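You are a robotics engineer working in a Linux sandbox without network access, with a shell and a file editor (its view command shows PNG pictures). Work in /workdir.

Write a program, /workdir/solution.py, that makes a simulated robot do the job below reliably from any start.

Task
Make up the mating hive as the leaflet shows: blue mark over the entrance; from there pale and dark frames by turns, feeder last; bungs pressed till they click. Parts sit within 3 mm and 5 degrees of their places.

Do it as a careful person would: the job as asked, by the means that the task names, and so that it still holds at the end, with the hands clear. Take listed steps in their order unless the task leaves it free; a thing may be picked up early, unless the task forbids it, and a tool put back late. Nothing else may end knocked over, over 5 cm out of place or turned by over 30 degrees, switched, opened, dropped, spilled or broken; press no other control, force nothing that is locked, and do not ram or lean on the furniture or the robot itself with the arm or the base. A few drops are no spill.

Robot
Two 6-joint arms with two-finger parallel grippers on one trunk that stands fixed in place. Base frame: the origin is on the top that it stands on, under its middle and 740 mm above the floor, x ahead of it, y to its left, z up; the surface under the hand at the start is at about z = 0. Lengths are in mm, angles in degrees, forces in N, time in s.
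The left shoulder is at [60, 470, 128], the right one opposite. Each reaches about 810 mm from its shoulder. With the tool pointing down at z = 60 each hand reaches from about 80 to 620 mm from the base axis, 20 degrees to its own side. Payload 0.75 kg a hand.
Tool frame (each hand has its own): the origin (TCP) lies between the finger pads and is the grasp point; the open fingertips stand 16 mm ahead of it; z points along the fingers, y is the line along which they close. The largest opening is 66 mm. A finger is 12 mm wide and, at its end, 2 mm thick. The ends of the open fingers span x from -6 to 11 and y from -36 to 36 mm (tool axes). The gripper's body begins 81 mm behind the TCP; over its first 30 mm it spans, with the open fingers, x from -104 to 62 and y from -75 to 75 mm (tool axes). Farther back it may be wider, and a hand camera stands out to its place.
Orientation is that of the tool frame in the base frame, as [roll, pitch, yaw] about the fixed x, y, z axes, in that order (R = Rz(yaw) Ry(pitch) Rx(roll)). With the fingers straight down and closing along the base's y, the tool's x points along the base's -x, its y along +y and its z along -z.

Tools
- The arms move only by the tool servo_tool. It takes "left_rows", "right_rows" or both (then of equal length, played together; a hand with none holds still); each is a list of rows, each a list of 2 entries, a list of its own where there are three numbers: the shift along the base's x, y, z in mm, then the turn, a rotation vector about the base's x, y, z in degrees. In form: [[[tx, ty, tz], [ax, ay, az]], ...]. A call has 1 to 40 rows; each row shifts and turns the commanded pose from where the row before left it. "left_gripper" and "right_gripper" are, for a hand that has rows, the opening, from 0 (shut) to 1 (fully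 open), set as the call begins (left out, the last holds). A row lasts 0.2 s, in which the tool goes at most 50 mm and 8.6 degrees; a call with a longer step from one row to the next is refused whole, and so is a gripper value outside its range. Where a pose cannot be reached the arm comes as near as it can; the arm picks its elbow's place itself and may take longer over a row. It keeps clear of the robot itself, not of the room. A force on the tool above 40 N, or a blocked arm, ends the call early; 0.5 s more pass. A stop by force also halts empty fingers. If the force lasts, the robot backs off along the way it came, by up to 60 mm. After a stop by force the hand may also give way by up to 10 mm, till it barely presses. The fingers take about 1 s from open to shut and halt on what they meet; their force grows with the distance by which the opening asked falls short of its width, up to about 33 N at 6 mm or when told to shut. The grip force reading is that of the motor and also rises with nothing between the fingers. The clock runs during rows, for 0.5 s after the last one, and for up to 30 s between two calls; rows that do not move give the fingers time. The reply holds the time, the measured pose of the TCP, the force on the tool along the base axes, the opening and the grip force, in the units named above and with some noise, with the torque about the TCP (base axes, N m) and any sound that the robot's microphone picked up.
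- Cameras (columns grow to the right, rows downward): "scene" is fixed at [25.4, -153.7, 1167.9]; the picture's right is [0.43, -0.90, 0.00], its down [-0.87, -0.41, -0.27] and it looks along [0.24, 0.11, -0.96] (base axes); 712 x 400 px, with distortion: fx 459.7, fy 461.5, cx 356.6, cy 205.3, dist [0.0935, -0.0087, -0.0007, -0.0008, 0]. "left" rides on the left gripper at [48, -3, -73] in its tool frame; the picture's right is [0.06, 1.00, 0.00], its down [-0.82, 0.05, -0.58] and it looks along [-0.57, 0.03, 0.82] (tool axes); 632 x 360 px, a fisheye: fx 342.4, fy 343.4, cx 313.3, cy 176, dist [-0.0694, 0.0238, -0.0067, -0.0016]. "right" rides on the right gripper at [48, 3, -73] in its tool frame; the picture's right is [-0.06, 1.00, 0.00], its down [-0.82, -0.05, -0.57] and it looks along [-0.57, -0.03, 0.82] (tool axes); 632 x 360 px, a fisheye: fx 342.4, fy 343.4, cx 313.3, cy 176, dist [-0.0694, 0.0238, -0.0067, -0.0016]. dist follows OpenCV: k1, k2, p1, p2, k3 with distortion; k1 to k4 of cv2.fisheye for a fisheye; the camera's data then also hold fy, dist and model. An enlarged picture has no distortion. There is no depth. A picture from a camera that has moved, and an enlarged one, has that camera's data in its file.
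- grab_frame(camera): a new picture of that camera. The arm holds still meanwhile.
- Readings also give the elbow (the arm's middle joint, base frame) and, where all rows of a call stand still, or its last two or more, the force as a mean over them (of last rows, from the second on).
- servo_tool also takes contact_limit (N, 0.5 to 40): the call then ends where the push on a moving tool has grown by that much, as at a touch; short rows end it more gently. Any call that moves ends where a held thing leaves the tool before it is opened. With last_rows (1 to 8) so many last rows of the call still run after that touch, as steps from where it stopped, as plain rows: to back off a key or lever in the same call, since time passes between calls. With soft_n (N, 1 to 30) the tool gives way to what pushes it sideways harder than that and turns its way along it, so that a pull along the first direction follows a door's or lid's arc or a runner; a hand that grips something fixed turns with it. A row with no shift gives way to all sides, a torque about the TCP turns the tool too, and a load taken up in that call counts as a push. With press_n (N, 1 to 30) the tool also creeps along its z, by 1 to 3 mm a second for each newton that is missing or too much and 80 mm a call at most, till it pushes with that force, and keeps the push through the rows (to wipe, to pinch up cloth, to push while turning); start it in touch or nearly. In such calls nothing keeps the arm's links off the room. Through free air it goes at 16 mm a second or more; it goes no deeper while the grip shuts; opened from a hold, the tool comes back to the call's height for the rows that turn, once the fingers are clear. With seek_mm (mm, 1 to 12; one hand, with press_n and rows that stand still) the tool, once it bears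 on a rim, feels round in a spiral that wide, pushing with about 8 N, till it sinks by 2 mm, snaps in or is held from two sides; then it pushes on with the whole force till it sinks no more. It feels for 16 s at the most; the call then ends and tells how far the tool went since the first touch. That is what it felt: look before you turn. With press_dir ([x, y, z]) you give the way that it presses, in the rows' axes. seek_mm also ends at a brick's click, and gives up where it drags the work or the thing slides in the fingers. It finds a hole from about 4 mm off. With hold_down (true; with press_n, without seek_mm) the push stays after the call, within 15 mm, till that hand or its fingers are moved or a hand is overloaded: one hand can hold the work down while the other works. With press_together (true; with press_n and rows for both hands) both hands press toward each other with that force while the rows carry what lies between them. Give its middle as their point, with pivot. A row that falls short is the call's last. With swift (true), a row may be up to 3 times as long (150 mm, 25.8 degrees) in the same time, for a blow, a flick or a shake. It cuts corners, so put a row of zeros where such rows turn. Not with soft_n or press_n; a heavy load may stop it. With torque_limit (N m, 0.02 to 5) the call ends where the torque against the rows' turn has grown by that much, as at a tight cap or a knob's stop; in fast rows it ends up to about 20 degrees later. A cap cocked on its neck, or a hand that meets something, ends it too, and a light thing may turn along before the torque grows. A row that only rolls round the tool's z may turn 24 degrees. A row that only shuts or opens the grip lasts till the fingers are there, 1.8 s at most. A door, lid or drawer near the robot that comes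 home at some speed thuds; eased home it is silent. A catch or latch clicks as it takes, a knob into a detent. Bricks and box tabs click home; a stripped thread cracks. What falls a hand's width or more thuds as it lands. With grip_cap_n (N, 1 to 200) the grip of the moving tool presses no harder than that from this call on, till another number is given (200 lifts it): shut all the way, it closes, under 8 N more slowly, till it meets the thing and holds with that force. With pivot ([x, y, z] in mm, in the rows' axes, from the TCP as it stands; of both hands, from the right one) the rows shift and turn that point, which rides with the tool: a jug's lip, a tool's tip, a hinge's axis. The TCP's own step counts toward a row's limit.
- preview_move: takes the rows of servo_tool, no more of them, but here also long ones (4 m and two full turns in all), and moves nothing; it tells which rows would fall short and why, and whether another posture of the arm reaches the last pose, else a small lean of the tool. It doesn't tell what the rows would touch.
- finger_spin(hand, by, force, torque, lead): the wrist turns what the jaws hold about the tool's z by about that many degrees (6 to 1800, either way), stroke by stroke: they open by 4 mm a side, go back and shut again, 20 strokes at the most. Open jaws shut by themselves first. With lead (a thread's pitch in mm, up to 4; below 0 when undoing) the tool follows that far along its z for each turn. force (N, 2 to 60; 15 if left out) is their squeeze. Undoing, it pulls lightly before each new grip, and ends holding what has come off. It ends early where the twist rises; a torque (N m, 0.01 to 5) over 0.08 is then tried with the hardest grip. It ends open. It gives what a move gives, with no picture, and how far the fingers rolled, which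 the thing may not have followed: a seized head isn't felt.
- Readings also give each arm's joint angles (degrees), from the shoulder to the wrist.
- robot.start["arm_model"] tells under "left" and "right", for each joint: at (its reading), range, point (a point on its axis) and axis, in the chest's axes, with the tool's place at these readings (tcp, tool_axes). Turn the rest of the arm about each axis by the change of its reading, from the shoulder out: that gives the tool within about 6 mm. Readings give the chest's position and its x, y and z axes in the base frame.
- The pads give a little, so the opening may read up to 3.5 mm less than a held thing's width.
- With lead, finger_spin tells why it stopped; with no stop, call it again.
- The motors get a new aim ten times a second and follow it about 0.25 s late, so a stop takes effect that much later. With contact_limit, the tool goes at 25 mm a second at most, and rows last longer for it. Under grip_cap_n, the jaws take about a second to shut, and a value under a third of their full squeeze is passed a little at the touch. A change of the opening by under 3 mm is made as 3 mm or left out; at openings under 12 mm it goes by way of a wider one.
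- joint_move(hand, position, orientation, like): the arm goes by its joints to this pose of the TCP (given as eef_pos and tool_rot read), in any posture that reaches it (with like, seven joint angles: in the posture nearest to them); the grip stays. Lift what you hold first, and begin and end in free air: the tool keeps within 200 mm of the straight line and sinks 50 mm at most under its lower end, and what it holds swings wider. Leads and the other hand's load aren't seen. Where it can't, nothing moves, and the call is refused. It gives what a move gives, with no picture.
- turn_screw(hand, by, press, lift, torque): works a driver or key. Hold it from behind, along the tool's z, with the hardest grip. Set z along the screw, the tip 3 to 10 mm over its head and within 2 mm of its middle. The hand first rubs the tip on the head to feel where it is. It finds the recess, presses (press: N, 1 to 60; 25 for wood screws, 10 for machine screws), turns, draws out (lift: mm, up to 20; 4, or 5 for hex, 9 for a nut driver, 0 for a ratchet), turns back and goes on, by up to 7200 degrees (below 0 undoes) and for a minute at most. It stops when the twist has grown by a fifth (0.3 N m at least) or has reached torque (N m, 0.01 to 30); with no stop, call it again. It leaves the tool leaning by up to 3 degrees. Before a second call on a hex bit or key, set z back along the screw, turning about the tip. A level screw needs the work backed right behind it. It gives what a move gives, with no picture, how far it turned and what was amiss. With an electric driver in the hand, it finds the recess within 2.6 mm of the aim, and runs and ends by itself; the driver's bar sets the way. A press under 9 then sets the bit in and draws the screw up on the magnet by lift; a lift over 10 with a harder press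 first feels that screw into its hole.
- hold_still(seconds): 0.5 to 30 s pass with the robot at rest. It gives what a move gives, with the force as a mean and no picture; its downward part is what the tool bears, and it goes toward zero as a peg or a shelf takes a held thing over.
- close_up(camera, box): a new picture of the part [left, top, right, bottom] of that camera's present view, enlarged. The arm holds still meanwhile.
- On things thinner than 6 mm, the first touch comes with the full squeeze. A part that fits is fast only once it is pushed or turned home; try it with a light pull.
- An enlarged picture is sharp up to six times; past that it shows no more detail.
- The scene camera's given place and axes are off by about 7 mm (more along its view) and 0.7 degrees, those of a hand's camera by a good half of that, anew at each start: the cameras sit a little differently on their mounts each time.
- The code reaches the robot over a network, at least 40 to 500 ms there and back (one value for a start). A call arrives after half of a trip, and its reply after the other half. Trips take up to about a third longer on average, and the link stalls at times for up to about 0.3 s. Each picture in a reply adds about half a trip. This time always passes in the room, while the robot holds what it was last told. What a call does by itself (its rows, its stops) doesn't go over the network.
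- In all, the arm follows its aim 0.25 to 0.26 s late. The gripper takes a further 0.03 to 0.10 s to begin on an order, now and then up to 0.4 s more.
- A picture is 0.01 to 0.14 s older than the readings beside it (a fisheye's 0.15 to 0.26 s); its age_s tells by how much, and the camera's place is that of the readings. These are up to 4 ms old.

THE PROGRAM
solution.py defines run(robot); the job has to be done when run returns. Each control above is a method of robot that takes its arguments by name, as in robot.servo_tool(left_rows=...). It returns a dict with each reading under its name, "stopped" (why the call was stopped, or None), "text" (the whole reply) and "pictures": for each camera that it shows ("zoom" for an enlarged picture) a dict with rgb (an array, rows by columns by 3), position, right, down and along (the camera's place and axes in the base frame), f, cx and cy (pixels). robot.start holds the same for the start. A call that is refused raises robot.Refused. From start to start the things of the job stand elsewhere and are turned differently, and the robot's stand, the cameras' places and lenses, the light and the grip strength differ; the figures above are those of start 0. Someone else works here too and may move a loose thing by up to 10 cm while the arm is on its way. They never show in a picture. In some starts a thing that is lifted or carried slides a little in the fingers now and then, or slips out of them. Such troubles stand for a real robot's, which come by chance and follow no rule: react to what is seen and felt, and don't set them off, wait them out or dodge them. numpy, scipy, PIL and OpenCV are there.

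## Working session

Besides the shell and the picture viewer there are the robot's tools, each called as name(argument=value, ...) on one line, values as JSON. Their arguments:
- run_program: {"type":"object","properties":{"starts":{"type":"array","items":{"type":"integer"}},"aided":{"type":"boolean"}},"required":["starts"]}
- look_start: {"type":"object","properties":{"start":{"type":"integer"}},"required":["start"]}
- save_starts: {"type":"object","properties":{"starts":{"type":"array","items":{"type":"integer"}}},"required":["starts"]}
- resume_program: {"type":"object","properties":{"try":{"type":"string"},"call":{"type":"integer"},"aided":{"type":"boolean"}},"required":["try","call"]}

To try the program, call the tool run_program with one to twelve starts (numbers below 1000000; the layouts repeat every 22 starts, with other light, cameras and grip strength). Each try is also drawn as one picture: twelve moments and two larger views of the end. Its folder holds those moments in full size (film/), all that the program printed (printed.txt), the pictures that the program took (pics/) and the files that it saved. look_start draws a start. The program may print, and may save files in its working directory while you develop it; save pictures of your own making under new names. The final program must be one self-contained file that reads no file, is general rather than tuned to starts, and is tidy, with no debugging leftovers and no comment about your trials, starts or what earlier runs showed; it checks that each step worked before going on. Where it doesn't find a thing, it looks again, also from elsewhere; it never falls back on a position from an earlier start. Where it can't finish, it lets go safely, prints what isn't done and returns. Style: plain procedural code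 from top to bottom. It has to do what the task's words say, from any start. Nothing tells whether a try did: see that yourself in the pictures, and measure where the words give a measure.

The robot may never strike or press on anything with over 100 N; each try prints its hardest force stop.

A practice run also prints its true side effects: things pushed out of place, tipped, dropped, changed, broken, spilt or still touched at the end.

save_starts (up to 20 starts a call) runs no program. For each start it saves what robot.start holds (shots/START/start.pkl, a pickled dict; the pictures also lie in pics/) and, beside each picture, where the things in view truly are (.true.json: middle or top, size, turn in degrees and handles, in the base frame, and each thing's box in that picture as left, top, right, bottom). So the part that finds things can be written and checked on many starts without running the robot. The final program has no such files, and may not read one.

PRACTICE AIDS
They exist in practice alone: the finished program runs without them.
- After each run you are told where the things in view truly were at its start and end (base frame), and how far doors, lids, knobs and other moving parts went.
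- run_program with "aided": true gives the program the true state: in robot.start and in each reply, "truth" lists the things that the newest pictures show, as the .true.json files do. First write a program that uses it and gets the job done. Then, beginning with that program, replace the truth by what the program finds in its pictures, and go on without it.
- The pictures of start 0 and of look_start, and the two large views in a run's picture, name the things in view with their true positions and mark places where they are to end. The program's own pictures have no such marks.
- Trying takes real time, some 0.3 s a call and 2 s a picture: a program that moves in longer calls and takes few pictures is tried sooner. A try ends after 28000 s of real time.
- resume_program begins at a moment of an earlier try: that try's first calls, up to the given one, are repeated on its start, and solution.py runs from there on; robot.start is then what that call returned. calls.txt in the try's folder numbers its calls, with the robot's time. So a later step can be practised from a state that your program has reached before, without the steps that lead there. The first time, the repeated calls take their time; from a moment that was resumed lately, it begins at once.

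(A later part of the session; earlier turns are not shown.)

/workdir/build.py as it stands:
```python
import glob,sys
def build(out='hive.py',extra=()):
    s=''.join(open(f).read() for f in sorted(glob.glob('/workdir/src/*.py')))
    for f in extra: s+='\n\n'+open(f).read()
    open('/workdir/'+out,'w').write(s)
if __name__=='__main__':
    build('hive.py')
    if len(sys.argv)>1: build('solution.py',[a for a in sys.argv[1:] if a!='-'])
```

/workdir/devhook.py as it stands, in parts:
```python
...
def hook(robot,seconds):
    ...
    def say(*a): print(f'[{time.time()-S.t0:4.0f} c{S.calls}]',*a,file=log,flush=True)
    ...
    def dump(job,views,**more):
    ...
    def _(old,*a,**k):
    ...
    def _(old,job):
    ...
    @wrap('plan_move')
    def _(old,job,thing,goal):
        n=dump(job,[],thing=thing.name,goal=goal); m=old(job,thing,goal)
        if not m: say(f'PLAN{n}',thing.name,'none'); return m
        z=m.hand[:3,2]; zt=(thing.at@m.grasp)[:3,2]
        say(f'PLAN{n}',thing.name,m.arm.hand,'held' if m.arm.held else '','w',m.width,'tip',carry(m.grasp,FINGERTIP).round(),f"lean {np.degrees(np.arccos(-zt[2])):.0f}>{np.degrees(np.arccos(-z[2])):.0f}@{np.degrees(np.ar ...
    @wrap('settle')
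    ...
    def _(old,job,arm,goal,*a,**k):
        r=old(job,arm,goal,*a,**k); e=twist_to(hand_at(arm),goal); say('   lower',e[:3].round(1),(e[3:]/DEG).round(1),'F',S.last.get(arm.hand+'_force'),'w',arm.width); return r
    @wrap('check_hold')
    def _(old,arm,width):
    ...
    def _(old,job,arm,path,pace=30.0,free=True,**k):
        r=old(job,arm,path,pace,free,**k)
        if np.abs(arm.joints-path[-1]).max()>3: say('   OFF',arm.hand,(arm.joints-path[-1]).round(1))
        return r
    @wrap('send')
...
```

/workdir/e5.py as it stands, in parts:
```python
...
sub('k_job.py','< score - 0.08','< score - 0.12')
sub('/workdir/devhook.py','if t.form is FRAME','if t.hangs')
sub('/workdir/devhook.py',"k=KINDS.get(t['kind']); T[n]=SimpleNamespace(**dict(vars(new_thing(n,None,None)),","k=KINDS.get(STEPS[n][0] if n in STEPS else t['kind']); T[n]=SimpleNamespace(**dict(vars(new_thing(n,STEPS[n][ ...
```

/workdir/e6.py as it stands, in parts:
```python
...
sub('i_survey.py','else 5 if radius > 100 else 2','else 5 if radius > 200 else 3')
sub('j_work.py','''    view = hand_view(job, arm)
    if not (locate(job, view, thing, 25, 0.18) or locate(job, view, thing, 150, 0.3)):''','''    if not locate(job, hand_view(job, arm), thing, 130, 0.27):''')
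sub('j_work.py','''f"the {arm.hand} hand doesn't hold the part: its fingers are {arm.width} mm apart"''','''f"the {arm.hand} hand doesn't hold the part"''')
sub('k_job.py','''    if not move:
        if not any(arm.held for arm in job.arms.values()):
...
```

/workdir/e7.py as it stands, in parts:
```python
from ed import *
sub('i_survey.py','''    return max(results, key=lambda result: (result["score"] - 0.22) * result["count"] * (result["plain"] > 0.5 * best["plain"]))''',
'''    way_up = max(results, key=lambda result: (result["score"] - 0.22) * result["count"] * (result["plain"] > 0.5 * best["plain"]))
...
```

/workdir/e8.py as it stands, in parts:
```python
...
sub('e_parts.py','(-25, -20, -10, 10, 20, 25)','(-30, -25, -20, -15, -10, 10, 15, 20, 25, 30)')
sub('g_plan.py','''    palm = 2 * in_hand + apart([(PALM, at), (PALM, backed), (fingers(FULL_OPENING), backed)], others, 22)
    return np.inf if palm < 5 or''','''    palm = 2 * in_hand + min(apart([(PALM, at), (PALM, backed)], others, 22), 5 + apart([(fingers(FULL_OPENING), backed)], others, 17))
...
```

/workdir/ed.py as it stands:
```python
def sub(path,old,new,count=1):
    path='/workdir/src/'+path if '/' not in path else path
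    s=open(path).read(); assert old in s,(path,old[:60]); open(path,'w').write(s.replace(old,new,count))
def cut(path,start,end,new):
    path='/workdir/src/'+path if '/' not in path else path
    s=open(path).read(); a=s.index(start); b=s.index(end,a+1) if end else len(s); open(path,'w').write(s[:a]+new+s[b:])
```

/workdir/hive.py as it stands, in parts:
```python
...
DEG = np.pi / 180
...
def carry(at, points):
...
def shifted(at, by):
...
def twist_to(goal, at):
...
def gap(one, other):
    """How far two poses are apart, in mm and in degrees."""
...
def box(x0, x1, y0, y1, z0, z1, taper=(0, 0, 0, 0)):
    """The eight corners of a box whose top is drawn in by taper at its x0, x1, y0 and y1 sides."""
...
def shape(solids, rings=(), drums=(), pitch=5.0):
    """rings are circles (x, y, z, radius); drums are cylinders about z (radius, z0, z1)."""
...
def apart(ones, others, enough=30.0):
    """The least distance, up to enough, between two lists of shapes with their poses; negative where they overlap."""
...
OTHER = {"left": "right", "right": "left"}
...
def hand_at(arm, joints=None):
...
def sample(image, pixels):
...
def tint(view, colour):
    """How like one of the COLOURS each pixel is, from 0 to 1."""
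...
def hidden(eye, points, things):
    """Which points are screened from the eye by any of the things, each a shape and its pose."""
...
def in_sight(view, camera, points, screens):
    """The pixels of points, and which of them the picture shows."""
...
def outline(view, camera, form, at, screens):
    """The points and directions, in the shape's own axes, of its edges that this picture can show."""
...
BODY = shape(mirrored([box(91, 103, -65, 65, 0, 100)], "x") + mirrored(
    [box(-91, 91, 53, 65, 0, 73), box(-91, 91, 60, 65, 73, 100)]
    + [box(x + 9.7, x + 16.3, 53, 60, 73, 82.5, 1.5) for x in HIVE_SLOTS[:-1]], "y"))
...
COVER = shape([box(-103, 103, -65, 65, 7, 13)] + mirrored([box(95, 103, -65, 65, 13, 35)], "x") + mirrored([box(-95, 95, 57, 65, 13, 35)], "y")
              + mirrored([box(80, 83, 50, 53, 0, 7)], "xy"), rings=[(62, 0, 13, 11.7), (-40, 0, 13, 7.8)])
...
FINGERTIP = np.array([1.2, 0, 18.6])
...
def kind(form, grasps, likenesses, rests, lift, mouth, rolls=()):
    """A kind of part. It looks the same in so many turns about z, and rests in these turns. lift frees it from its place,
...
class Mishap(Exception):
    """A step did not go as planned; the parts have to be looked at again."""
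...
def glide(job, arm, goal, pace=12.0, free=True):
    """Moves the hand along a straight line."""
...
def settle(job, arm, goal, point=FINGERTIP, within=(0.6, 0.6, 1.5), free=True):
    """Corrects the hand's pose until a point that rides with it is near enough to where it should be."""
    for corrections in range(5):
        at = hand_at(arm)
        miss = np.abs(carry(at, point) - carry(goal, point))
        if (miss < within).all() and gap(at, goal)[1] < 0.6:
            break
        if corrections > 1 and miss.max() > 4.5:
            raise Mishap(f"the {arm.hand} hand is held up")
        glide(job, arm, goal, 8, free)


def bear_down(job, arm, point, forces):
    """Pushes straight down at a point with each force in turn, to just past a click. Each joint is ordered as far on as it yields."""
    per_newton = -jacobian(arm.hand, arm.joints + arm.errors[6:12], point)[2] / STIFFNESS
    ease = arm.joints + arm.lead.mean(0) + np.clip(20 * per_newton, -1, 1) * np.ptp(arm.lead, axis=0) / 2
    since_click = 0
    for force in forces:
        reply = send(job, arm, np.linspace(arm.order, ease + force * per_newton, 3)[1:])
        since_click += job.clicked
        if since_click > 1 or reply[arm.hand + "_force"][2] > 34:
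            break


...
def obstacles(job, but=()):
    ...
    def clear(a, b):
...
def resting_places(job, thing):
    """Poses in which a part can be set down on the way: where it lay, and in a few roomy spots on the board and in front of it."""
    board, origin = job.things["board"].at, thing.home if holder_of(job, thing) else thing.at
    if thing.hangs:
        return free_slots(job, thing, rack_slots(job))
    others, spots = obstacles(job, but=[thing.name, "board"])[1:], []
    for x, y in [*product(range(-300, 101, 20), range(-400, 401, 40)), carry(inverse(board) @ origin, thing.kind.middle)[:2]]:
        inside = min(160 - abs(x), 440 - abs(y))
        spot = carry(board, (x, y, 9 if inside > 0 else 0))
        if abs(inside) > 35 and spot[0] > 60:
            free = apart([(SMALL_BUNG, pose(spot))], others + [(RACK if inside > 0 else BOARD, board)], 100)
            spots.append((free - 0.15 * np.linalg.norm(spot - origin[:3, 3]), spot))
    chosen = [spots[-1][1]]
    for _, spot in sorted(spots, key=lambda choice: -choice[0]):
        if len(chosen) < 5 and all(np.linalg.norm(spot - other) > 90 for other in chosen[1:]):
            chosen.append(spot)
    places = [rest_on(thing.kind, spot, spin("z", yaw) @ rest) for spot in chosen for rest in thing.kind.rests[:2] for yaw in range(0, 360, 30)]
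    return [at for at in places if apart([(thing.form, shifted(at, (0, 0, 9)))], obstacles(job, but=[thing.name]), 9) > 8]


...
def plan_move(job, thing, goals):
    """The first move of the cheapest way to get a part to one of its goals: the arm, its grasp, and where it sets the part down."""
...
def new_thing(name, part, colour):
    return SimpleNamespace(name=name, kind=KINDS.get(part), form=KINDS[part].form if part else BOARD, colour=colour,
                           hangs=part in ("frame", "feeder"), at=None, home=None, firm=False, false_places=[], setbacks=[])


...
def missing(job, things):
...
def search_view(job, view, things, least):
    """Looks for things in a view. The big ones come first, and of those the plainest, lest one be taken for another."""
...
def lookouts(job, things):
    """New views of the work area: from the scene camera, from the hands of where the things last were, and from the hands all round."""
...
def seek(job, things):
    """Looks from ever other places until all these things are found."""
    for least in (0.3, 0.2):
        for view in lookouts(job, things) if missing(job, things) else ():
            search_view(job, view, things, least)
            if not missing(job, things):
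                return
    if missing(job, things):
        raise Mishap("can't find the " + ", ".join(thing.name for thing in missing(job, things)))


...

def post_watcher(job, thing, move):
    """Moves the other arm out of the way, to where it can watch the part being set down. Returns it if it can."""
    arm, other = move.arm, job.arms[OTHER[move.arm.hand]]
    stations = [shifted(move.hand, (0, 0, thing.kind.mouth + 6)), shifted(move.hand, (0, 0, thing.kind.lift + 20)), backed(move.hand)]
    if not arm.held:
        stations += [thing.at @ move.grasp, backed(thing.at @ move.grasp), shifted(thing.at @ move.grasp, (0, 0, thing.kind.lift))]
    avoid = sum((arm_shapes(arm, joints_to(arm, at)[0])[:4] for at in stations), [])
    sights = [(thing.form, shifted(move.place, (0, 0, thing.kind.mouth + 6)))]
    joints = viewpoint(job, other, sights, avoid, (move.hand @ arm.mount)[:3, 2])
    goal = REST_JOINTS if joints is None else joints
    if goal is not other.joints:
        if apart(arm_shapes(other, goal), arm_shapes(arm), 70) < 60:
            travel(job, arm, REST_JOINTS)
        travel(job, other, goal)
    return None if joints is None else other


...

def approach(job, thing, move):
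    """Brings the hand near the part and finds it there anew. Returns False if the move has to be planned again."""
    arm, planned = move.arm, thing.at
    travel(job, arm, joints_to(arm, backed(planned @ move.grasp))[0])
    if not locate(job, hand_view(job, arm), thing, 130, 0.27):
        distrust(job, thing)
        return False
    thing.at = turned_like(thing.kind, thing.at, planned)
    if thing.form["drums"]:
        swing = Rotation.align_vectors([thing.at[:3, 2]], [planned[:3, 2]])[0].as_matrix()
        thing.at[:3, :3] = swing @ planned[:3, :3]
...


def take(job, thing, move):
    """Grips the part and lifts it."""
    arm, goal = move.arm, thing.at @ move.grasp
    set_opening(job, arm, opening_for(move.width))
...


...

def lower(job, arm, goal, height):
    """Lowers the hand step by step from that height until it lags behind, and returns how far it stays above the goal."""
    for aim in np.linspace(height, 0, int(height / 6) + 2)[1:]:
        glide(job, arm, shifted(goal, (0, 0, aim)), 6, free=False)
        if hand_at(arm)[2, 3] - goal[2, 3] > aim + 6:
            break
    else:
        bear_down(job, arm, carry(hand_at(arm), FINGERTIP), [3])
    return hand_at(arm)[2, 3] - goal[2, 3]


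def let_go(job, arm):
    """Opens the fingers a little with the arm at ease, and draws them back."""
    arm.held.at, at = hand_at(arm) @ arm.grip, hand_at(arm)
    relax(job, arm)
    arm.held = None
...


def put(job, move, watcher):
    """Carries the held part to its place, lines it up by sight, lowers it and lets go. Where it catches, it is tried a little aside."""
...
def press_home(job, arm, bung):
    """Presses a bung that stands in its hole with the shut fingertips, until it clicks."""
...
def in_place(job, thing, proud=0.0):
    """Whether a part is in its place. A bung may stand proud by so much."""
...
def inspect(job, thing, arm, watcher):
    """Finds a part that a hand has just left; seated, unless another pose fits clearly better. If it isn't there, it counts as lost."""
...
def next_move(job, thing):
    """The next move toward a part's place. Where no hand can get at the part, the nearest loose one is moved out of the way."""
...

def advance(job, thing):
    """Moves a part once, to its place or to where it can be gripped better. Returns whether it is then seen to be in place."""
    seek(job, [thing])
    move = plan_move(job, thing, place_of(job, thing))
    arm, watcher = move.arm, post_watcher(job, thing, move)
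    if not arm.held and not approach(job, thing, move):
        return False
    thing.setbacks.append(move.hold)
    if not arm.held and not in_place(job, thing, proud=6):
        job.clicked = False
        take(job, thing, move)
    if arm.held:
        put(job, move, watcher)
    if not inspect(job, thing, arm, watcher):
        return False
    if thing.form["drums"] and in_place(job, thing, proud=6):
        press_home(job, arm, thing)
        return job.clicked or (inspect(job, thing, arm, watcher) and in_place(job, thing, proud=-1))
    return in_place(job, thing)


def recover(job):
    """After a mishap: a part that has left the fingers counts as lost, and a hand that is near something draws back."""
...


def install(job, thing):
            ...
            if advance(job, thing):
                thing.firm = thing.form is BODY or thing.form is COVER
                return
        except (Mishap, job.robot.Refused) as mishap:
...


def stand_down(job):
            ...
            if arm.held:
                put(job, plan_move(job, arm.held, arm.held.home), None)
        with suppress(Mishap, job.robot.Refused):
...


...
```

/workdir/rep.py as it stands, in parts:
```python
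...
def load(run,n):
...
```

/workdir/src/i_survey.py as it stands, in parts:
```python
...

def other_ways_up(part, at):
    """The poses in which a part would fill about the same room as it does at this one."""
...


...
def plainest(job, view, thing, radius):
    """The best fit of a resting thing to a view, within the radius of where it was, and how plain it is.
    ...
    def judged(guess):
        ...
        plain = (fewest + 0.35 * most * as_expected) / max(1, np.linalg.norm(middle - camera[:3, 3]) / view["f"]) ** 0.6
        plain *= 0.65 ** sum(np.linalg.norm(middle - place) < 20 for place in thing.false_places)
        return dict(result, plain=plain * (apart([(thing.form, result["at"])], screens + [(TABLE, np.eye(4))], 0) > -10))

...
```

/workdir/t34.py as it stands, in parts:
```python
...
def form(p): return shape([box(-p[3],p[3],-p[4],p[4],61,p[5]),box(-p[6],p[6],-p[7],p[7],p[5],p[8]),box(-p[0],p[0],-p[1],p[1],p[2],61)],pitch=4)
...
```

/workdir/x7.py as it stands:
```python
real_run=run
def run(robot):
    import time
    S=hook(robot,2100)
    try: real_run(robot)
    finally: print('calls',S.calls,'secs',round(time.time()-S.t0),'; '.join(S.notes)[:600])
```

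```bash
cd /workdir; cat > /tmp/e1.py <<'E'
from ed import *
sub('g_plan.py','''    return [at for at in places if apart([(thing.form, shifted(at, (0, 0, 9)))], obstacles(job, but=[thing.name]), 9) > 8]''',
'''    bulk = shape([box(*np.c_[thing.form["low"], thing.form["high"]].ravel())])
    return [at for at in places if apart([(bulk, shifted(at, (0, 0, 9)))], obstacles(job, but=[thing.name]), 9) > 8]''')
cut('k_job.py','def advance(','def recover','''def advance(job, thing):
    """Makes one move toward a part's place, or presses it home. Returns whether it is then seen to be in place."""
    seek(job, list(job.parts.values()))
    move = next_move(job, thing)
    arm, watcher, moved = move.arm, post_watcher(job, move), move.thing
    if not arm.held and not approach(job, move):
        return False
    moved.setbacks.append(move.hold)
    if not arm.held and not (moved is thing and in_place(job, thing, proud=6)):
        job.clicked = False
        take(job, move)
    elif not arm.held and thing.form["drums"] and inspect(job, thing, arm, watcher):
        press_home(job, arm, thing)
    if arm.held:
        put(job, move, watcher)
    return inspect(job, moved, arm, watcher) and moved is thing and in_place(job, thing, proud=1.5 if job.clicked else -1)


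''')
sub('k_job.py','''                thing.firm = thing.form is BODY or thing.form is COVER
''','''                thing.done, thing.firm = True, thing.form is BODY or thing.form is COVER
''')
sub('k_job.py','put(job, plan_move(job, arm.held, arm.held.home), None)','put(job, plan_move(job, arm.held, [arm.held.home]), None)')
sub('i_survey.py','at=None, home=None, firm=False,','at=None, home=None, done=False, firm=False,')
sub('j_work.py','def post_watcher(job, thing, move):','def post_watcher(job, move):')
sub('j_work.py','arm, other = move.arm, job.arms[OTHER[move.arm.hand]]','thing, arm, other = move.thing, move.arm, job.arms[OTHER[move.arm.hand]]')
sub('j_work.py','def approach(job, thing, move):','def approach(job, move):')
sub('j_work.py','arm, planned = move.arm, thing.at','thing, arm, planned = move.thing, move.arm, move.thing.at')
sub('j_work.py','def take(job, thing, move):','def take(job, move):')
sub('j_work.py','arm, goal = move.arm, thing.at @ move.grasp','thing, arm, goal = move.thing, move.arm, move.thing.at @ move.grasp')
cut('j_work.py','def lower(','def let_go','''def lower(job, arm, goal, height):
    """Lowers the held part step by step from that height until it lags behind, and returns how far it stays above the goal."""
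    middle, aside = carry(arm.grip, arm.held.kind.middle), np.zeros(2)
    for aim in np.linspace(height, 0, int(height / 6) + 2)[1:]:
        glide(job, arm, shifted(goal, (*aside, aim)), 6, free=False)
        miss = carry(hand_at(arm), middle) - carry(goal, middle)
        if miss[2] > aim + 6:
            break
        aside = np.clip(aside - 0.7 * miss[:2], -2, 2)
    else:
        bear_down(job, arm, carry(hand_at(arm), FINGERTIP), [3])
    return hand_at(arm)[2, 3] - goal[2, 3]


''')
cut('f_motion.py','    for corrections in range(5):','def bear_down','''    for corrections in range(7):
        at = hand_at(arm)
        miss = carry(at, point) - carry(goal, point)
        if (np.abs(miss) < within).all() and gap(at, goal)[1] < 0.6:
            break
        if corrections > 1 and miss[2] > -2 and np.abs(miss).max() > 4.5:
            raise Mishap(f"the {arm.hand} hand is held up")
        glide(job, arm, goal, 8, free)


''')
E
PYTHONPATH=/workdir python3 /tmp/e1.py; python3 build.py; python3 undef.py hive.py | grep -v "unused local"; grep -E "locate|PLAN|MISHAP" runs/022_start9/log.txt | cut -c1-190 | head -70
```

```text
unused globals ['run']
[  22 c15]   locate3 s roof inf True plain 0.60 250/0.82 mid[ 486.7 -400.    33. ] up[-0.  0.  1.] yaw176 
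[  23 c15]   locate4 s body inf True plain 0.51 580/0.61 mid[405.3 114.4  59. ] up[ 0. -0.  1.] yaw-179 mark
[  24 c15]   locate5 s inner cover inf True plain 0.49 466/0.81 mid[465.5 350.5  25.6] up[ 0.05 -0.    1.  ] yaw-147 
[  27 c15]   locate6 s entrance block inf True plain 0.37 166/0.75 mid[283.3 113.2  16.5] up[-0.  0.  1.] yaw0 
[  28 c15]   locate7 s yellow bung inf True plain 0.66 59/0.85 mid[197.6 397.7   5. ] up[-0. -0.  1.] yaw178 
[  28 c15]   locate8 s red bung inf True plain 0.72 61/0.81 mid[263.2 271.   16.6] up[-0.  0.  1.] yaw91 
[  88 c38] PLAN19 entrance block left  w 12 tip [ 2. -0.  8.] lean 30>0@19 camunder goal [296.8 -62.5  21.6]
[  98 c42]   locate21 l entrance block 130 True plain 0.44 114/0.82 mid[283.2 113.8  16.4] up[-0.  0.  1.] yaw0 d[-0.   0.6 -0. ] 
[ 103 c47] MISHAP the left hand doesn't hold the part @ ['advance', 'take', 'check_hold']
[ 108 c52] PLAN22 entrance block left  w 12 tip [  2. -25.   8.] lean 30>0@19 camunder goal [296.8 -62.5  21.6]
[ 112 c54]   locate24 l entrance block 130 True plain 0.47 81/0.83 mid[286.3 113.8  16. ] up[-0.  0.  1.] yaw1 d[ 3.1 -0.  -0.4] 
[ 118 c59] MISHAP the left hand doesn't hold the part @ ['advance', 'take', 'check_hold']
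[ 143 c76]   locate26 s entrance block inf True plain 0.30 166/0.73 mid[289.2 113.3  16.4] up[-0. -0.  1.] yaw3 d[ 2.8 -0.4  0.4] 
[ 146 c76] MISHAP no hand can bring the entrance block to its place @ ['advance', 'plan_move']
[ 154 c79] MISHAP no hand can bring the entrance block to its place @ ['advance', 'plan_move']
[ 169 c93]   locate30 s entrance block inf False plain 0.26 153/0.58 mid[484.2 -61.8  43.2] up[0. 0. 1.] yaw1 d[ 195.  -175.1   26.7] 
[ 177 c95]   locate32 l entrance block inf False plain 0.17 166/0.72 mid[288.8 112.9  17.2] up[-0. -0.  1.] yaw3 d[-0.4 -0.5  0.8] 
[ 184 c97]   locate34 l entrance block inf False plain 0.00 109/0.39 mid[229.8 200.2  15.5] up[-0. -0.  1.] yaw-179 d[-59.4  86.9  -1. ] 
[ 194 c100]   locate36 l entrance block inf False plain 0.19 174/0.29 mid[263.4 358.3  14.9] up[-1.   -0.   -0.02] yaw-89 d[-25.8 244.9  -1.6] 
[ 206 c103]   locate38 r entrance block inf False plain 0.22 144/0.26 mid[317.5 297.5  16.6] up[-0.  0.  1.] yaw178 d[ 28.3 184.1   0.2] 
[ 211 c105]   locate40 r entrance block inf True plain 0.33 51/0.85 mid[290.6 354.5  15.5] up[-1.  0. -0.] yaw-170 d[  1.4 241.2  -0.9] 
[ 311 c471] PLAN41 entrance block left  w 14 tip [ 1. 24.  7.] lean 30>60@-90 camtop REST [359.8 258.   61. ]
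[ 315 c473]   locate43 l entrance block 130 False plain 0.09 147/0.12 mid[304.5 325.2  19.2] up[-0.01 -0.05  1.  ] yaw156 d[ 13.8 -29.4   3.8] 
[ 332 c484]   locate45 s entrance block inf False plain 0.27 153/0.57 mid[484.1 -61.5  43.3] up[ 0. -0.  1.] yaw1 d[ 193.5 -416.    27.8] 
[ 337 c486]   locate47 l entrance block inf False plain 0.14 57/0.33 mid[290.8 368.4  61.5] up[-0.  1.  0.] yaw-90 d[ 0.2 13.8 46. ] 
[ 342 c488]   locate49 l entrance block inf False plain 0.12 159/0.21 mid[292.  318.2  17.7] up[ 0.98  0.01 -0.19] yaw-177 d[  1.3 -36.4   2.2] 
[ 349 c490]   locate51 l entrance block inf False plain 0.17 153/0.22 mid[317.4 332.4  17.3] up[-0.03  0.13  0.99] yaw177 d[ 26.7 -22.2   1.8] 
[ 357 c494]   locate53 l entrance block inf False plain 0.17 150/0.45 mid[455.7 551.1   5. ] up[ 0.12 -0.01 -0.99] yaw91 d[165.1 196.6 -10.5] 
[ 363 c496]   locate55 l entrance block inf False plain 0.22 174/0.43 mid[254.1 -88.5  19. ] up[-1. -0.  0.] yaw-38 d[ -36.5 -443.     3.5] 
[ 368 c498]   locate57 l entrance block inf False plain 0.04 143/0.36 mid[515.9 244.   16.8] up[0. 0. 1.] yaw-180 d[ 225.2 -110.6    1.3] 
[ 373 c500]   locate59 l entrance block inf False plain 0.19 87/0.30 mid[ 310.8 -318.1   60.2] up[-0.  1.  0.] yaw20 d[  20.2 -672.6   44.7] 
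[ 381 c503]   locate61 r entrance block inf False plain 0.13 148/0.49 mid[481.9 -52.4  44.7] up[-0.  0.  1.] yaw-0 d[ 191.2 -406.9   29.2] 
[ 386 c505]   locate63 r entrance block inf False plain 0.11 170/0.27 mid[262.  353.2  16.5] up[-0. -0.  1.] yaw81 d[-28.7  -1.3   1. ] 
[ 392 c507]   locate65 r entrance block inf False plain 0.09 134/0.24 mid[299.  351.5  17.1] up[-0.17 -0.05  0.98] yaw85 d[ 8.4 -3.1  1.6] 
[ 398 c509]   locate67 r entrance block inf False plain 0.14 155/0.31 mid[ 464.5 -225.3  148.3] up[-0.16  0.99  0.02] yaw-108 d[ 173.9 -579.8  132.8] 
[ 411 c519]   locate69 s entrance block inf False plain 0.27 153/0.58 mid[484.1 -61.8  43.2] up[ 0. -0.  1.] yaw1 d[ 193.5 -416.4   27.7] 
[ 426 c530]   locate71 s entrance block inf True plain 0.27 152/0.57 mid[484.  -61.7  43.5] up[ 0. -0.  1.] yaw1 d[ 193.3 -416.2   28. ] 
[ 426 c530] PLAN72 entrance block right  w 12 tip [1. 1. 5.] lean 14>10@90 camunder goal [296.8 -62.5  21.6]
[ 436 c533]   locate74 r entrance block 130 False plain 0.03 104/0.60 mid[487.2 -69.6  44.9] up[ 0.14 -0.06  0.99] yaw1 d[ 3.2 -7.9  1.3] 
[ 454 c544]   locate76 s entrance block inf False plain 0.25 153/0.58 mid[484.1 -61.5  43.2] up[ 0. -0.  1.] yaw1 d[ 0.1  0.1 -0.3] 
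[ 462 c546]   locate78 l entrance block inf False plain 0.16 140/0.53 mid[484.1 -59.4  40.9] up[0. 0. 1.] yaw1 d[ 0.1  2.2 -2.6] 
[ 468 c548]   locate80 l entrance block inf False plain 0.15 132/0.67 mid[482.9 -57.7  37.2] up[ 0.99 -0.01  0.15] yaw4 d[-1.1  3.9 -6.3] 
[ 474 c550]   locate82 l entrance block inf True plain 0.33 50/0.35 mid[502.4 -64.4  15.7] up[0. 0. 1.] yaw-180 d[ 18.4  -2.7 -27.8] 
[ 476 c550] MISHAP no hand can bring the entrance block to its place @ ['advance', 'plan_move']
[ 494 c564]   locate85 s entrance block inf False plain 0.27 134/0.35 mid[260.6 363.1  15.2] up[-0. -0.  1.] yaw91 d[-241.8  427.5   -0.5] 
[ 501 c566]   locate87 l entrance block inf False plain 0.14 43/0.76 mid[498.8 -66.6  15.3] up[-0. -0.  1.] yaw-179 d[-3.6 -2.2 -0.4] 
[ 507 c568]   locate89 l entrance block inf False plain 0.03 57/0.24 mid[ 307.4 -432.3   14.3] up[0. 0. 1.] yaw-1 d[-195.  -367.9   -1.4] 
[ 513 c570]   locate91 l entrance block inf False plain 0.19 59/0.32 mid[502.7 -77.8  16.1] up[-0. -0.  1.] yaw-2 d[  0.3 -13.4   0.4] 
[ 523 c573]   locate93 r entrance block inf True plain 0.44 48/0.78 mid[499.  -62.7  15.4] up[0. 0. 1.] yaw-179 d[-3.4  1.7 -0.3] 
[ 525 c573] MISHAP no hand can bring the entrance block to its place @ ['advance', 'plan_move']
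```

```bash
cd /workdir; python3 mont.py v/a.png 2 1.2 runs/022_start9/ov093_0.jpg runs/022_start9/ov040_0.jpg runs/022_start9/ov082_0.jpg runs/022_start9/ov055_0.jpg && echo ok; cat t23.py t31.py
```

```text
ok
import pickle,dev,devworld,sys,time,glob
from hive import *
import hive
NAME={'entrance block':'block','inner cover':'cover','yellow bung':'small bung','red bung':'big bung'}
oldp=hive.plainness; PL=[]
def pl(view,camera,form,at,*a):
    r=oldp(view,camera,form,at,*a); PL.append((r[0],at)); return r
hive.plainness=pl
for a in sys.argv[1:]:
    s=int(a.strip('s')); W=devworld.world(s%22)
    job=SimpleNamespace(arms={h:new_arm(h) for h in OTHER},things={},parts={n:new_thing(n,*v[:2]) for n,v in STEPS.items()},mark_seen=False,balances={})
    for arm in job.arms.values(): arm.joints=REST_JOINTS-(40,0,0,0,0,0)
    if a[0]=='s':
        st=pickle.load(open(f'shots/{s}/start.pkl','rb')); job.clicked=False; take_readings(job,st); v=dict(make_view(st['pictures']['scene']),arm=None)
    else: v=dict(make_view(stitched(pickle.load(open(sorted(glob.glob(f'runs/*_start{s}/tiles.pkl'))[0],'rb')))),arm=None)
    job.scene_camera=v['given']; screen_arms(job,v,v['given'])
    t=time.time(); ok=find_board(job,v); print(a,'board',ok,round(time.time()-t),ok and (job.things['floor'].at[:3,3]-W['floor'].at[:3,3]).round(1),ok and round(yaw_of(job.things['floor'].at),1),end='')
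    if not ok: print(); continue
    M=W['floor'].at@inverse(job.things['floor'].at); read_rack(job,v); print('  rack',''.join(n[0] for n in sorted(list(job.things)[2:],key=lambda n:job.things[n].at[0,3])))
    for n in ('inner cover','roof','body','entrance block','red bung','yellow bung'):
        PL.clear(); t=time.time(); th=job.parts[n]; ok=locate(job,v,th,np.inf,.3); w=W[NAME.get(n,n)]
        d=lambda at:carry(M@at,th.kind.middle)-carry(w.at,th.kind.middle)
        print(f'   {n:15s}',ok,round(time.time()-t),'true %.2f false %.2f'%tuple(max([0]+[r for r,at in PL if (np.linalg.norm(d(at))<12)==k]) for k in(True,False)),ok and d(th.at).round(),ok and (round(np.degrees(np.arccos(min(1,th.at[:3,2]@w.at[:3,2])))) if 'bung' in n else round(min(gap(M@th.at@l,w.at)[1] for l in th.kind.likenesses))),job.mark_seen if n=='body' else '')
# replay the close locate() calls of a run
from rep import *
import sys,time
np.set_printoptions(suppress=True)
for run in sys.argv[1:]:
    log={l.split('locate')[1].split()[0]:l for l in open(glob.glob(f'runs/{run}*')[0]+'/log.txt') if ' locate' in l and l.split('locate')[1][0].isdigit()}
    for n,l in list(log.items()):
        w=l.split('locate')[1].split()
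        if w[1]=='s' or ' inf ' in l: continue
        job,views,thing,st=load(run,int(n)); t=time.time(); at=thing.at
        b=plainest(job,views[0],thing,130); out=''
        if 'at' in b: m=carry(b['at'],thing.kind.middle); out=f"{b['count']}/{b['score']:.2f} mid{m.round(1)} up{b['at'][2,:3].round(2)}"
        print(n,thing.name,st['radius'],'OLD',l.split('plain')[1].split('yaw')[0].strip(),'NEW',f"{b['plain']:.2f}",out,round(time.time()-t,1))
```

View /workdir/v/a.png

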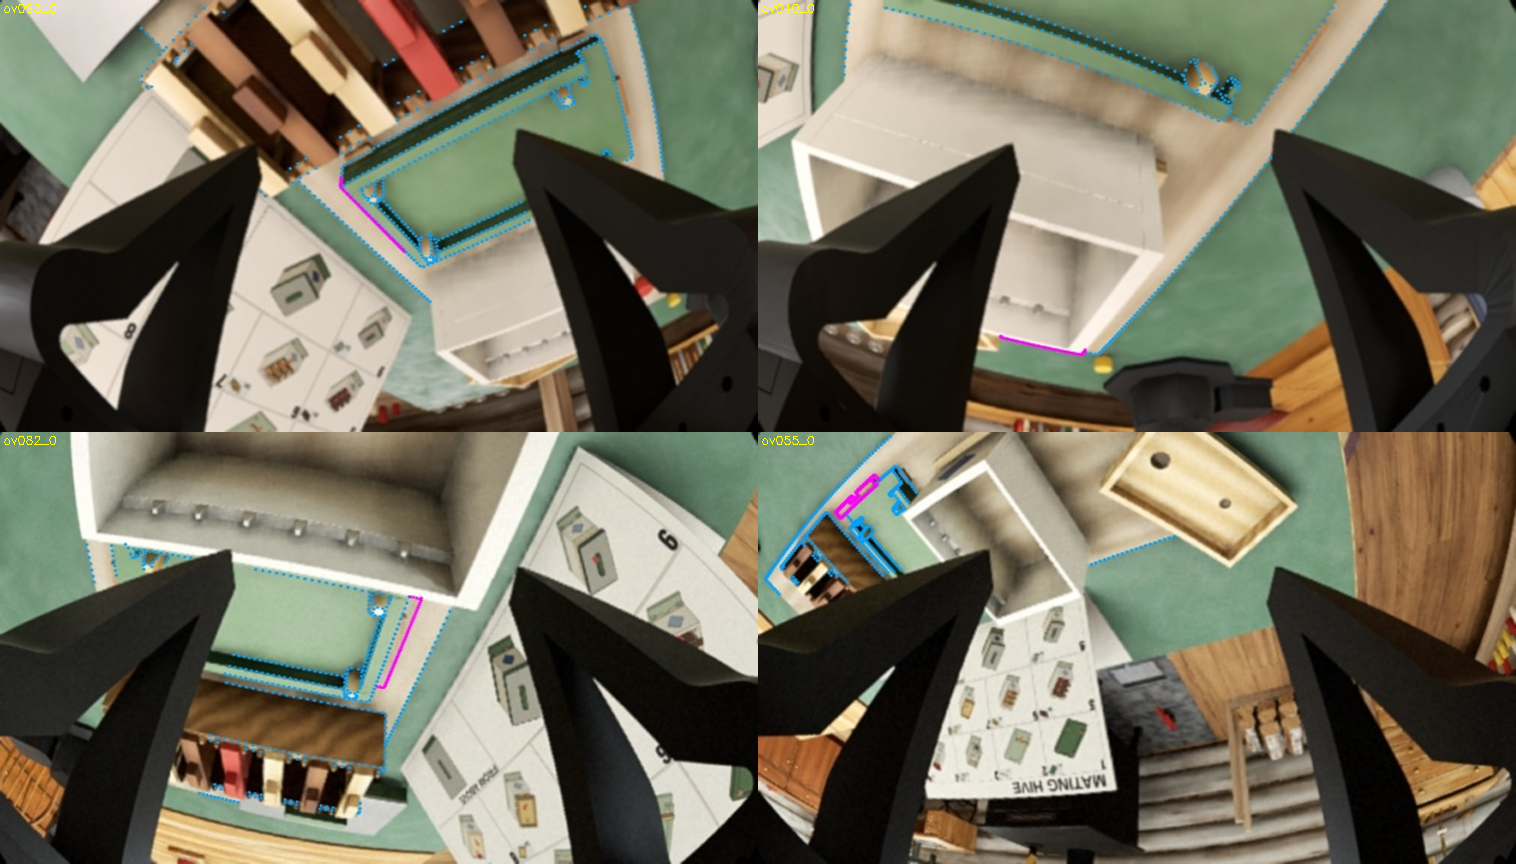

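```bash
cd /workdir; cat > /tmp/e1.py <<'E'
from ed import *
sub('i_survey.py','''        plain *= 0.65 ** sum(''','''        plain *= 1 if as_expected else credibility(view, camera, thing, result["at"], screens)
        plain *= 0.65 ** sum(''')
sub('i_survey.py','def other_ways_up(','''def credibility(view, camera, thing, at, screens):
    """Less than 1 where a thing would be largely hidden, or where the picture hasn't its colour within its outline."""
    exposed = ~hidden(camera[:3, 3], carry(at, thing.form["points"]), [(thing.form, at)])
    share = in_sight(view, camera, carry(at, thing.form["points"][exposed]), screens)[1].mean()
    solids = thing.form["corners"].reshape(-1, 8, 3)
    pixels, shown = in_sight(view, camera, carry(at, (2 * solids.mean(1, keepdims=True) + solids).reshape(-1, 3) / 3), screens)
    colour = sample(tint(view, thing.colour), pixels[shown]).sum() / max(shown.sum(), 1)
    DBG.append((round(share, 2), round(float(colour), 2), at))
    return min(share / 0.65, 1) ** 2 * min(colour / 0.2, 1)


DBG = []
def other_ways_up(''')
E
PYTHONPATH=/workdir python3 /tmp/e1.py; python3 build.py
cat > t39.py <<'E'
from rep import *
import sys,time
np.set_printoptions(suppress=True)
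for run in sys.argv[1:]:
    log={l.split('locate')[1].split()[0]:l for l in open(glob.glob(f'runs/{run}*')[0]+'/log.txt') if ' locate' in l and l.split('locate')[1][0].isdigit()}
    for n,l in list(log.items()):
        if ' inf ' not in l and 'frame' in l: continue
        job,views,thing,st=load(run,int(n)); t=time.time(); thing.false_places=[]; hive.DBG.clear()
        if st['radius']<1e3: thing.at=shifted(thing.at,(15,0,0))
        b=plainest(job,views[0],thing,st['radius']); out=''
        if 'at' in b:
            m=carry(b['at'],thing.kind.middle); out=f"{b['count']}/{b['score']:.2f} mid{m.round()} "+str([d[:2] for d in hive.DBG if d[2] is b['at']]).replace('np.float64','')
        print(n,l.split('locate')[1].split()[1],thing.name,st['radius'],'OLD',l.split('plain')[1].split()[0],'NEW',f"{b['plain']:.2f}",out)
E
timeout 550 python3 t39.py 022 & timeout 550 python3 t39.py 023 > /tmp/o2.txt; wait; cat /tmp/o2.txt
```

```text
3 s roof inf OLD 0.60 NEW 0.60 250/0.82 mid[ 487. -400.   33.] [((1.0), 0.5)]
4 s body inf OLD 0.51 NEW 0.51 549/0.64 mid[405. 114.  59.] [((1.0), 0.78)]
5 s inner cover inf OLD 0.49 NEW 0.49 466/0.81 mid[466. 350.  26.] [((1.0), 0.62)]
6 s entrance block inf OLD 0.37 NEW 0.37 166/0.75 mid[283. 113.  16.] [((1.0), 0.84)]
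7 s yellow bung inf OLD 0.66 NEW 0.66 59/0.85 mid[198. 398.   5.] [((1.0), 0.91)]
8 s red bung inf OLD 0.72 NEW 0.72 60/0.82 mid[263. 271.  16.] [((1.0), 0.99)]
21 l entrance block 130 OLD 0.44 NEW 0.22 114/0.82 mid[283. 114.  16.] [((0.73), 0.68)]
24 l entrance block 130 OLD 0.47 NEW 0.13 90/0.66 mid[286. 114.  16.] [((0.52), 0.76)]
26 s entrance block inf OLD 0.30 NEW 0.46 166/0.73 mid[289. 114.  16.] []
30 s entrance block inf OLD 0.26 NEW 0.46 166/0.73 mid[289. 113.  17.] []
32 l entrance block inf OLD 0.17 NEW 0.41 166/0.72 mid[289. 113.  17.] []
34 l entrance block inf OLD 0.00 NEW 0.00 109/0.39 mid[230. 200.  15.] [((0.61), 0.97)]
36 l entrance block inf OLD 0.19 NEW 0.42 110/0.78 mid[289. 114.  15.] []
38 r entrance block inf OLD 0.22 NEW 0.26 166/0.67 mid[289. 113.  17.] []
40 r entrance block inf OLD 0.33 NEW 0.11 128/0.37 mid[230. 290.  18.] [((0.77), 0.99)]
43 l entrance block 130 OLD 0.09 NEW 0.10 177/0.24 mid[306. 367.  18.] [((1.0), 0.65)]
45 s entrance block inf OLD 0.27 NEW 0.26 167/0.28 mid[261. 363.  16.] [((1.0), 0.92)]
47 l entrance block inf OLD 0.14 NEW 0.14 57/0.33 mid[291. 368.  62.] [((1.0), 0.95)]
49 l entrance block inf OLD 0.12 NEW 0.12 159/0.21 mid[292. 318.  18.] [((0.91), 0.98)]
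51 l entrance block inf OLD 0.17 NEW 0.17 153/0.22 mid[317. 332.  17.] [((0.92), 0.83)]
53 l entrance block inf OLD 0.17 NEW 0.17 150/0.45 mid[456. 551.   5.] [((0.82), 0.65)]
55 l entrance block inf OLD 0.22 NEW 0.22 174/0.43 mid[254. -88.  19.] [((0.98), 0.73)]
57 l entrance block inf OLD 0.04 NEW 0.04 143/0.36 mid[516. 244.  17.] [((0.86), 0.98)]
59 l entrance block inf OLD 0.19 NEW 0.16 170/0.28 mid[ 278. -477.   17.] [((1.0), 0.95)]
61 r entrance block inf OLD 0.13 NEW 0.11 177/0.43 mid[ 475. -492.   61.] [((1.0), 0.95)]
63 r entrance block inf OLD 0.11 NEW 0.15 148/0.44 mid[292. 351.  16.] []
65 r entrance block inf OLD 0.09 NEW 0.14 134/0.24 mid[299. 351.  17.] [((0.8), 0.86)]
67 r entrance block inf OLD 0.14 NEW 0.16 182/0.25 mid[291. 350.  17.] []
69 s entrance block inf OLD 0.27 NEW 0.20 135/0.33 mid[259. 363.  15.] [((0.81), 0.92)]
71 s entrance block inf OLD 0.27 NEW 0.27 166/0.73 mid[289. 114.  16.] [((1.0), 0.57)]
74 r entrance block 130 OLD 0.03 NEW 0.02 111/0.36 mid[521.  69.  19.] [((0.67), 0.61)]
76 s entrance block inf OLD 0.25 NEW 0.38 153/0.57 mid[484. -62.  43.] []
78 l entrance block inf OLD 0.16 NEW 0.25 140/0.53 mid[484. -59.  41.] []
80 l entrance block inf OLD 0.15 NEW 0.23 132/0.67 mid[483. -58.  37.] []
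82 l entrance block inf OLD 0.33 NEW 0.33 137/0.46 mid[488. -60.  39.] []
85 s entrance block inf OLD 0.27 NEW 0.27 134/0.36 mid[261. 363.  15.] [((0.8), 0.92)]
87 l entrance block inf OLD 0.14 NEW 0.22 43/0.76 mid[499. -67.  15.] []
89 l entrance block inf OLD 0.03 NEW 0.01 112/0.69 mid[ 231. -333.   16.] [((0.67), 0.96)]
91 l entrance block inf OLD 0.19 NEW 0.11 42/0.30 mid[503. -64.  16.] []
93 r entrance block inf OLD 0.44 NEW 0.68 48/0.78 mid[499. -63.  15.] []
3 s roof inf OLD 0.62 NEW 0.62 220/0.90 mid[ 394. -416.   34.] [((1.0), 0.48)]
4 s inner cover inf OLD 0.39 NEW 0.39 466/0.76 mid[477. 312.  24.] [((1.0), 0.42)]
5 s body inf OLD 0.34 NEW 0.34 584/0.47 mid[403. 115.  59.] [((1.0), 0.78)]
6 s entrance block inf OLD 0.51 NEW 0.51 142/0.82 mid[219. 131.  15.] [((1.0), 0.65)]
7 s yellow bung inf OLD 0.64 NEW 0.64 118/0.61 mid[170. 259.  14.] [((1.0), 0.78)]
8 s red bung inf OLD 0.77 NEW 0.77 59/0.88 mid[265. 313.  16.] [((1.0), 0.97)]
21 l entrance block 130 OLD 0.95 NEW 0.66 118/0.84 mid[226. 136.  15.] [((0.72), 0.99)]
27 l body 130 OLD 0.57 NEW 0.23 365/0.56 mid[402. 115.  60.] [((0.52), 0.85)]
37 r feeder 130 OLD 0.58 NEW 0.58 136/0.72 mid[ 367. -235.   56.] []
89 l inner cover 130 OLD 0.93 NEW 0.24 203/0.78 mid[476. 313.  23.] [((0.44), 0.47)]
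95 l yellow bung 130 OLD 0.62 NEW 0.42 111/0.57 mid[171. 260.  11.] [((1.0), 0.5)]
100 l yellow bung 130 OLD 0.51 NEW 0.37 72/0.40 mid[272. 263.  19.] [((0.92), 0.65)]
105 l red bung 130 OLD 0.72 NEW 0.50 58/0.67 mid[263. 311.  19.] [((1.0), 0.71)]
110 r red bung 130 OLD 0.65 NEW 0.50 52/0.70 mid[446. -60. 148.] [((0.86), 1.0)]
114 r roof 130 OLD 1.12 NEW 0.43 89/0.85 mid[ 393. -416.   34.] [((0.47), 0.39)]
```

```bash
cd /workdir; cat > /tmp/e1.py <<'E'
from ed import *
cut('i_survey.py','def credibility(','def other_ways_up','''def credibility(view, camera, thing, at, screens):
    """Less than 1 where other things would largely hide a thing, or where the picture hasn't its colour within its outline."""
    points = carry(at, thing.form["points"])
    share = 1 - hidden(camera[:3, 3], points[~hidden(camera[:3, 3], points, [(thing.form, at)])], screens).mean()
    solids = thing.form["corners"].reshape(-1, 8, 3)
    pixels, shown = in_sight(view, camera, carry(at, (2 * solids.mean(1, keepdims=True) + solids).reshape(-1, 3) / 3), screens)
    colour = sample(tint(view, thing.colour), pixels[shown]).sum() / max(shown.sum(), 1)
    return min(share / 0.65, 1) ** 2 * min(colour / 0.25, 1)


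''')
sub('i_survey.py','else credibility(view, camera, thing, result["at"], screens)','else credibility(view, camera, thing, result["at"], screens) * min(result["score"] / 0.45, 1)')
cut('i_survey.py','    for least in (0.3, 0.2):','    if missing(job, things):\n        raise','''    for least in (0.3, 0.27, 0.2):
        for view in lookouts(job, things) if missing(job, things) else ():
            search_view(job, view, things, least)
            if not missing(job, things):
                return
        for thing in missing(job, things):
            thing.false_places.clear()
''')
sub('/workdir/devhook.py',"""    def _(old,job,thing,goal):
        n=dump(job,[],thing=thing.name,goal=goal); m=old(job,thing,goal)""","""    def _(old,job,thing,goals):
        n=dump(job,[],thing=thing.name,goals=goals); m=old(job,thing,goals)""")
sub('/workdir/devhook.py',"""        r=old(job,arm,goal,*a,**k); e=twist_to(hand_at(arm),goal); say('   lower',e[:3].round(1),(e[3:]/DEG).round(1),'F',S.last.get(arm.hand+'_force'),'w',arm.width); return r
""","""        mid=carry(arm.grip,arm.held.kind.middle); S.steps=[]; S.err=lambda:(carry(hand_at(arm),mid)-carry(goal,mid)).round(1); e0=S.err()
        try: r=old(job,arm,goal,*a,**k)
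        finally: st=S.steps; S.steps=None
        e=twist_to(hand_at(arm),goal); say('   lower',' '.join(','.join(f'{x:g}' for x in v) for v in [e0]+st+[S.err()]),(e[3:]/DEG).round(1),'F',S.last.get(arm.hand+'_force'),'w',arm.width); return r
""")
sub('/workdir/devhook.py',"""        r=old(job,arm,path,pace,free,**k)
""","""        r=old(job,arm,path,pace,free,**k)
        if getattr(S,'steps',None) is not None: S.steps.append(S.err())
""")
sub('/workdir/devhook.py',"""f"lean {np.degrees(np.arccos(-zt[2])):.0f}>""","""f"roll {np.degrees(np.arcsin((thing.at@m.grasp)[2,1])):.0f} lean {np.degrees(np.arccos(-zt[2])):.0f}>""")
sub('k_job.py','''            if arm.held:
                put(job, plan_move(job, arm.held, [arm.held.home]), None)''','''            move = arm.held and plan_move(job, arm.held, [arm.held.home])
            if move:
                put(job, move, None)''')
sub('/workdir/x7.py','2100','2400')
E
PYTHONPATH=/workdir python3 /tmp/e1.py; python3 build.py devhook.py x7.py; python3 undef.py hive.py | grep -v "unused local"; timeout 400 python3 t23.py 1 4 5 12 18
```

```text
unused globals ['run']
1 board True 3 [ -4.5 -10.1   0. ] -1.0  rack dpdfpdp
   inner cover     True 1 true 0.52 false 0.13 [-1.  1.  1.] 3 
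   roof            True 1 true 0.60 false 0.18 [-0. -0.  2.] 0 
   body            True 1 true 0.34 false 0.10 [-0.  1. -1.] 0 True
   entrance block  True 2 true 0.50 false 0.30 [-1. -0.  0.] 0 
   red bung        True 1 true 0.78 false 0.00 [-1.  0. -0.] 0 
   yellow bung     True 1 true 0.65 false 0.00 [-1. -1.  3.] 0 
4 board True 3 [-10.3   4.1   0. ] 0.5  rack dpdfpdp
   inner cover     True 1 true 0.65 false 0.13 [-1. -0.  0.] 0 
   roof            True 1 true 0.74 false 0.31 [-1. -1.  2.] 0 
   body            True 1 true 0.53 false 0.13 [-1. -0.  1.] 0 True
   entrance block  True 2 true 0.46 false 0.23 [-2.  2. -1.] 72 
   red bung        True 1 true 0.63 false 0.22 [-1. -0. -1.] 1 
   yellow bung     True 1 true 0.74 false 0.00 [ 0.  3. -6.] 0 
5 board True 2 [-15.3   1.    0. ] -0.8  rack dpdfpdp
   inner cover     False 1 true 0.00 false 0.17 False False 
   roof            True 1 true 0.62 false 0.32 [-0.  0.  1.] 0 
   body            True 1 true 0.35 false 0.07 [-2.  3.  2.] 0 True
   entrance block  True 3 true 0.46 false 0.12 [-2.  1.  1.] 180 
   red bung        False 1 true 0.00 false 0.16 False False 
   yellow bung     True 1 true 0.48 false 0.00 [-1.  3. -0.] 0 
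12 board True 2 [-2.8 -6.5  0. ] -0.4  rack dpdfpdp
   inner cover     True 2 true 0.59 false 0.16 [-1.  1.  2.] 3 
   roof            True 1 true 0.53 false 0.53 [ 1. -3. -1.] 1 
   body            False 1 true 0.00 false 0.25 False False False
   entrance block  False 3 true 0.39 false 0.11 False False 
   red bung        True 1 true 0.31 false 0.02 [-0.  1. -1.] 0 
   yellow bung     False 1 true 0.26 false 0.00 False False 
18 board True 2 [-4.6  3.4  0. ] 0.5  rack dpdfpdp
   inner cover     True 2 true 0.71 false 0.19 [-1. -0.  2.] 3 
   roof            True 1 true 0.68 false 0.24 [ 0. -1. -1.] 0 
   body            True 1 true 0.51 false 0.16 [-1.  0.  1.] 0 True
   entrance block  True 3 true 0.43 false 0.17 [ 1.  2. -7.] 0 
   red bung        True 1 true 0.68 false 0.00 [-0.  2. -4.] 0 
   yellow bung     True 1 true 0.73 false 0.00 [ 1.  2. -3.] 99 
```

run_program(starts=[9])

```text
start 9: the program ran to its end; ended at 1743 s after 790 calls; force stops 0; side effects: none; picture: runs/024_start9/film.png
truly, at the start (base frame, mm): entrance block middle [283.0, 126.0, 16.0], turned -91.0 degrees; hive body middle [405.0, 125.0, 59.0], turned -90.0 degrees; pale wax frame middle [417.0, -225.0, 56.0], turned -90.0 degrees; dark comb frame middle [249.0, -225.0, 56.0], turned -90.0 degrees; pale wax frame middle [291.0, -225.0, 56.0], turned -90.0 degrees; dark comb frame middle [333.0, -225.0, 56.0], turned -90.0 degrees; pale wax frame middle [501.0, -225.0, 56.0], turned -90.0 degrees; dark comb frame middle [459.0, -225.0, 56.0], turned -90.0 degrees; frame feeder middle [375.0, -225.0, 56.0], turned -90.0 degrees; hive inner cover middle [471.0, 361.0, 23.0], turned 121.0 degrees; hive roof middle [477.0, -390.0, 32.0], turned 85.0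 degrees; feed bung middle [265.0, 283.0, 20.0], turned 74.0 degrees; queen cell bung middle [201.0, 409.0, 11.0], turned 118.0 degrees; hive floor middle [374.0, -50.0, 28.0], turned -90.0 degrees; hive work board middle [375.0, -50.0, 40.0], turned -90.0 degrees; hive leaflet middle [668.0, -72.0, 133.0], turned -91.0 degrees
truly, at the end (base frame, mm): entrance block middle [294.0, -48.0, 28.0], turned -90.0 degrees; hive body middle [390.0, -50.0, 86.0], turned -90.0 degrees; hive inner cover middle [391.0, -50.0, 147.0], turned -90.0 degrees; hive roof middle [391.0, -49.0, 167.0], turned 90.0 degrees; feed bung middle [453.0, -50.0, 147.0], turned -17.0 degrees
calls 790 secs 1604 entrance block x2; pale frame 1 x5; inner cover: the left hand is held up; inner cover: the left hand is held up; inner cover: the left hand is held up; inner cover x4; yellow bung x2; red bung x2
```

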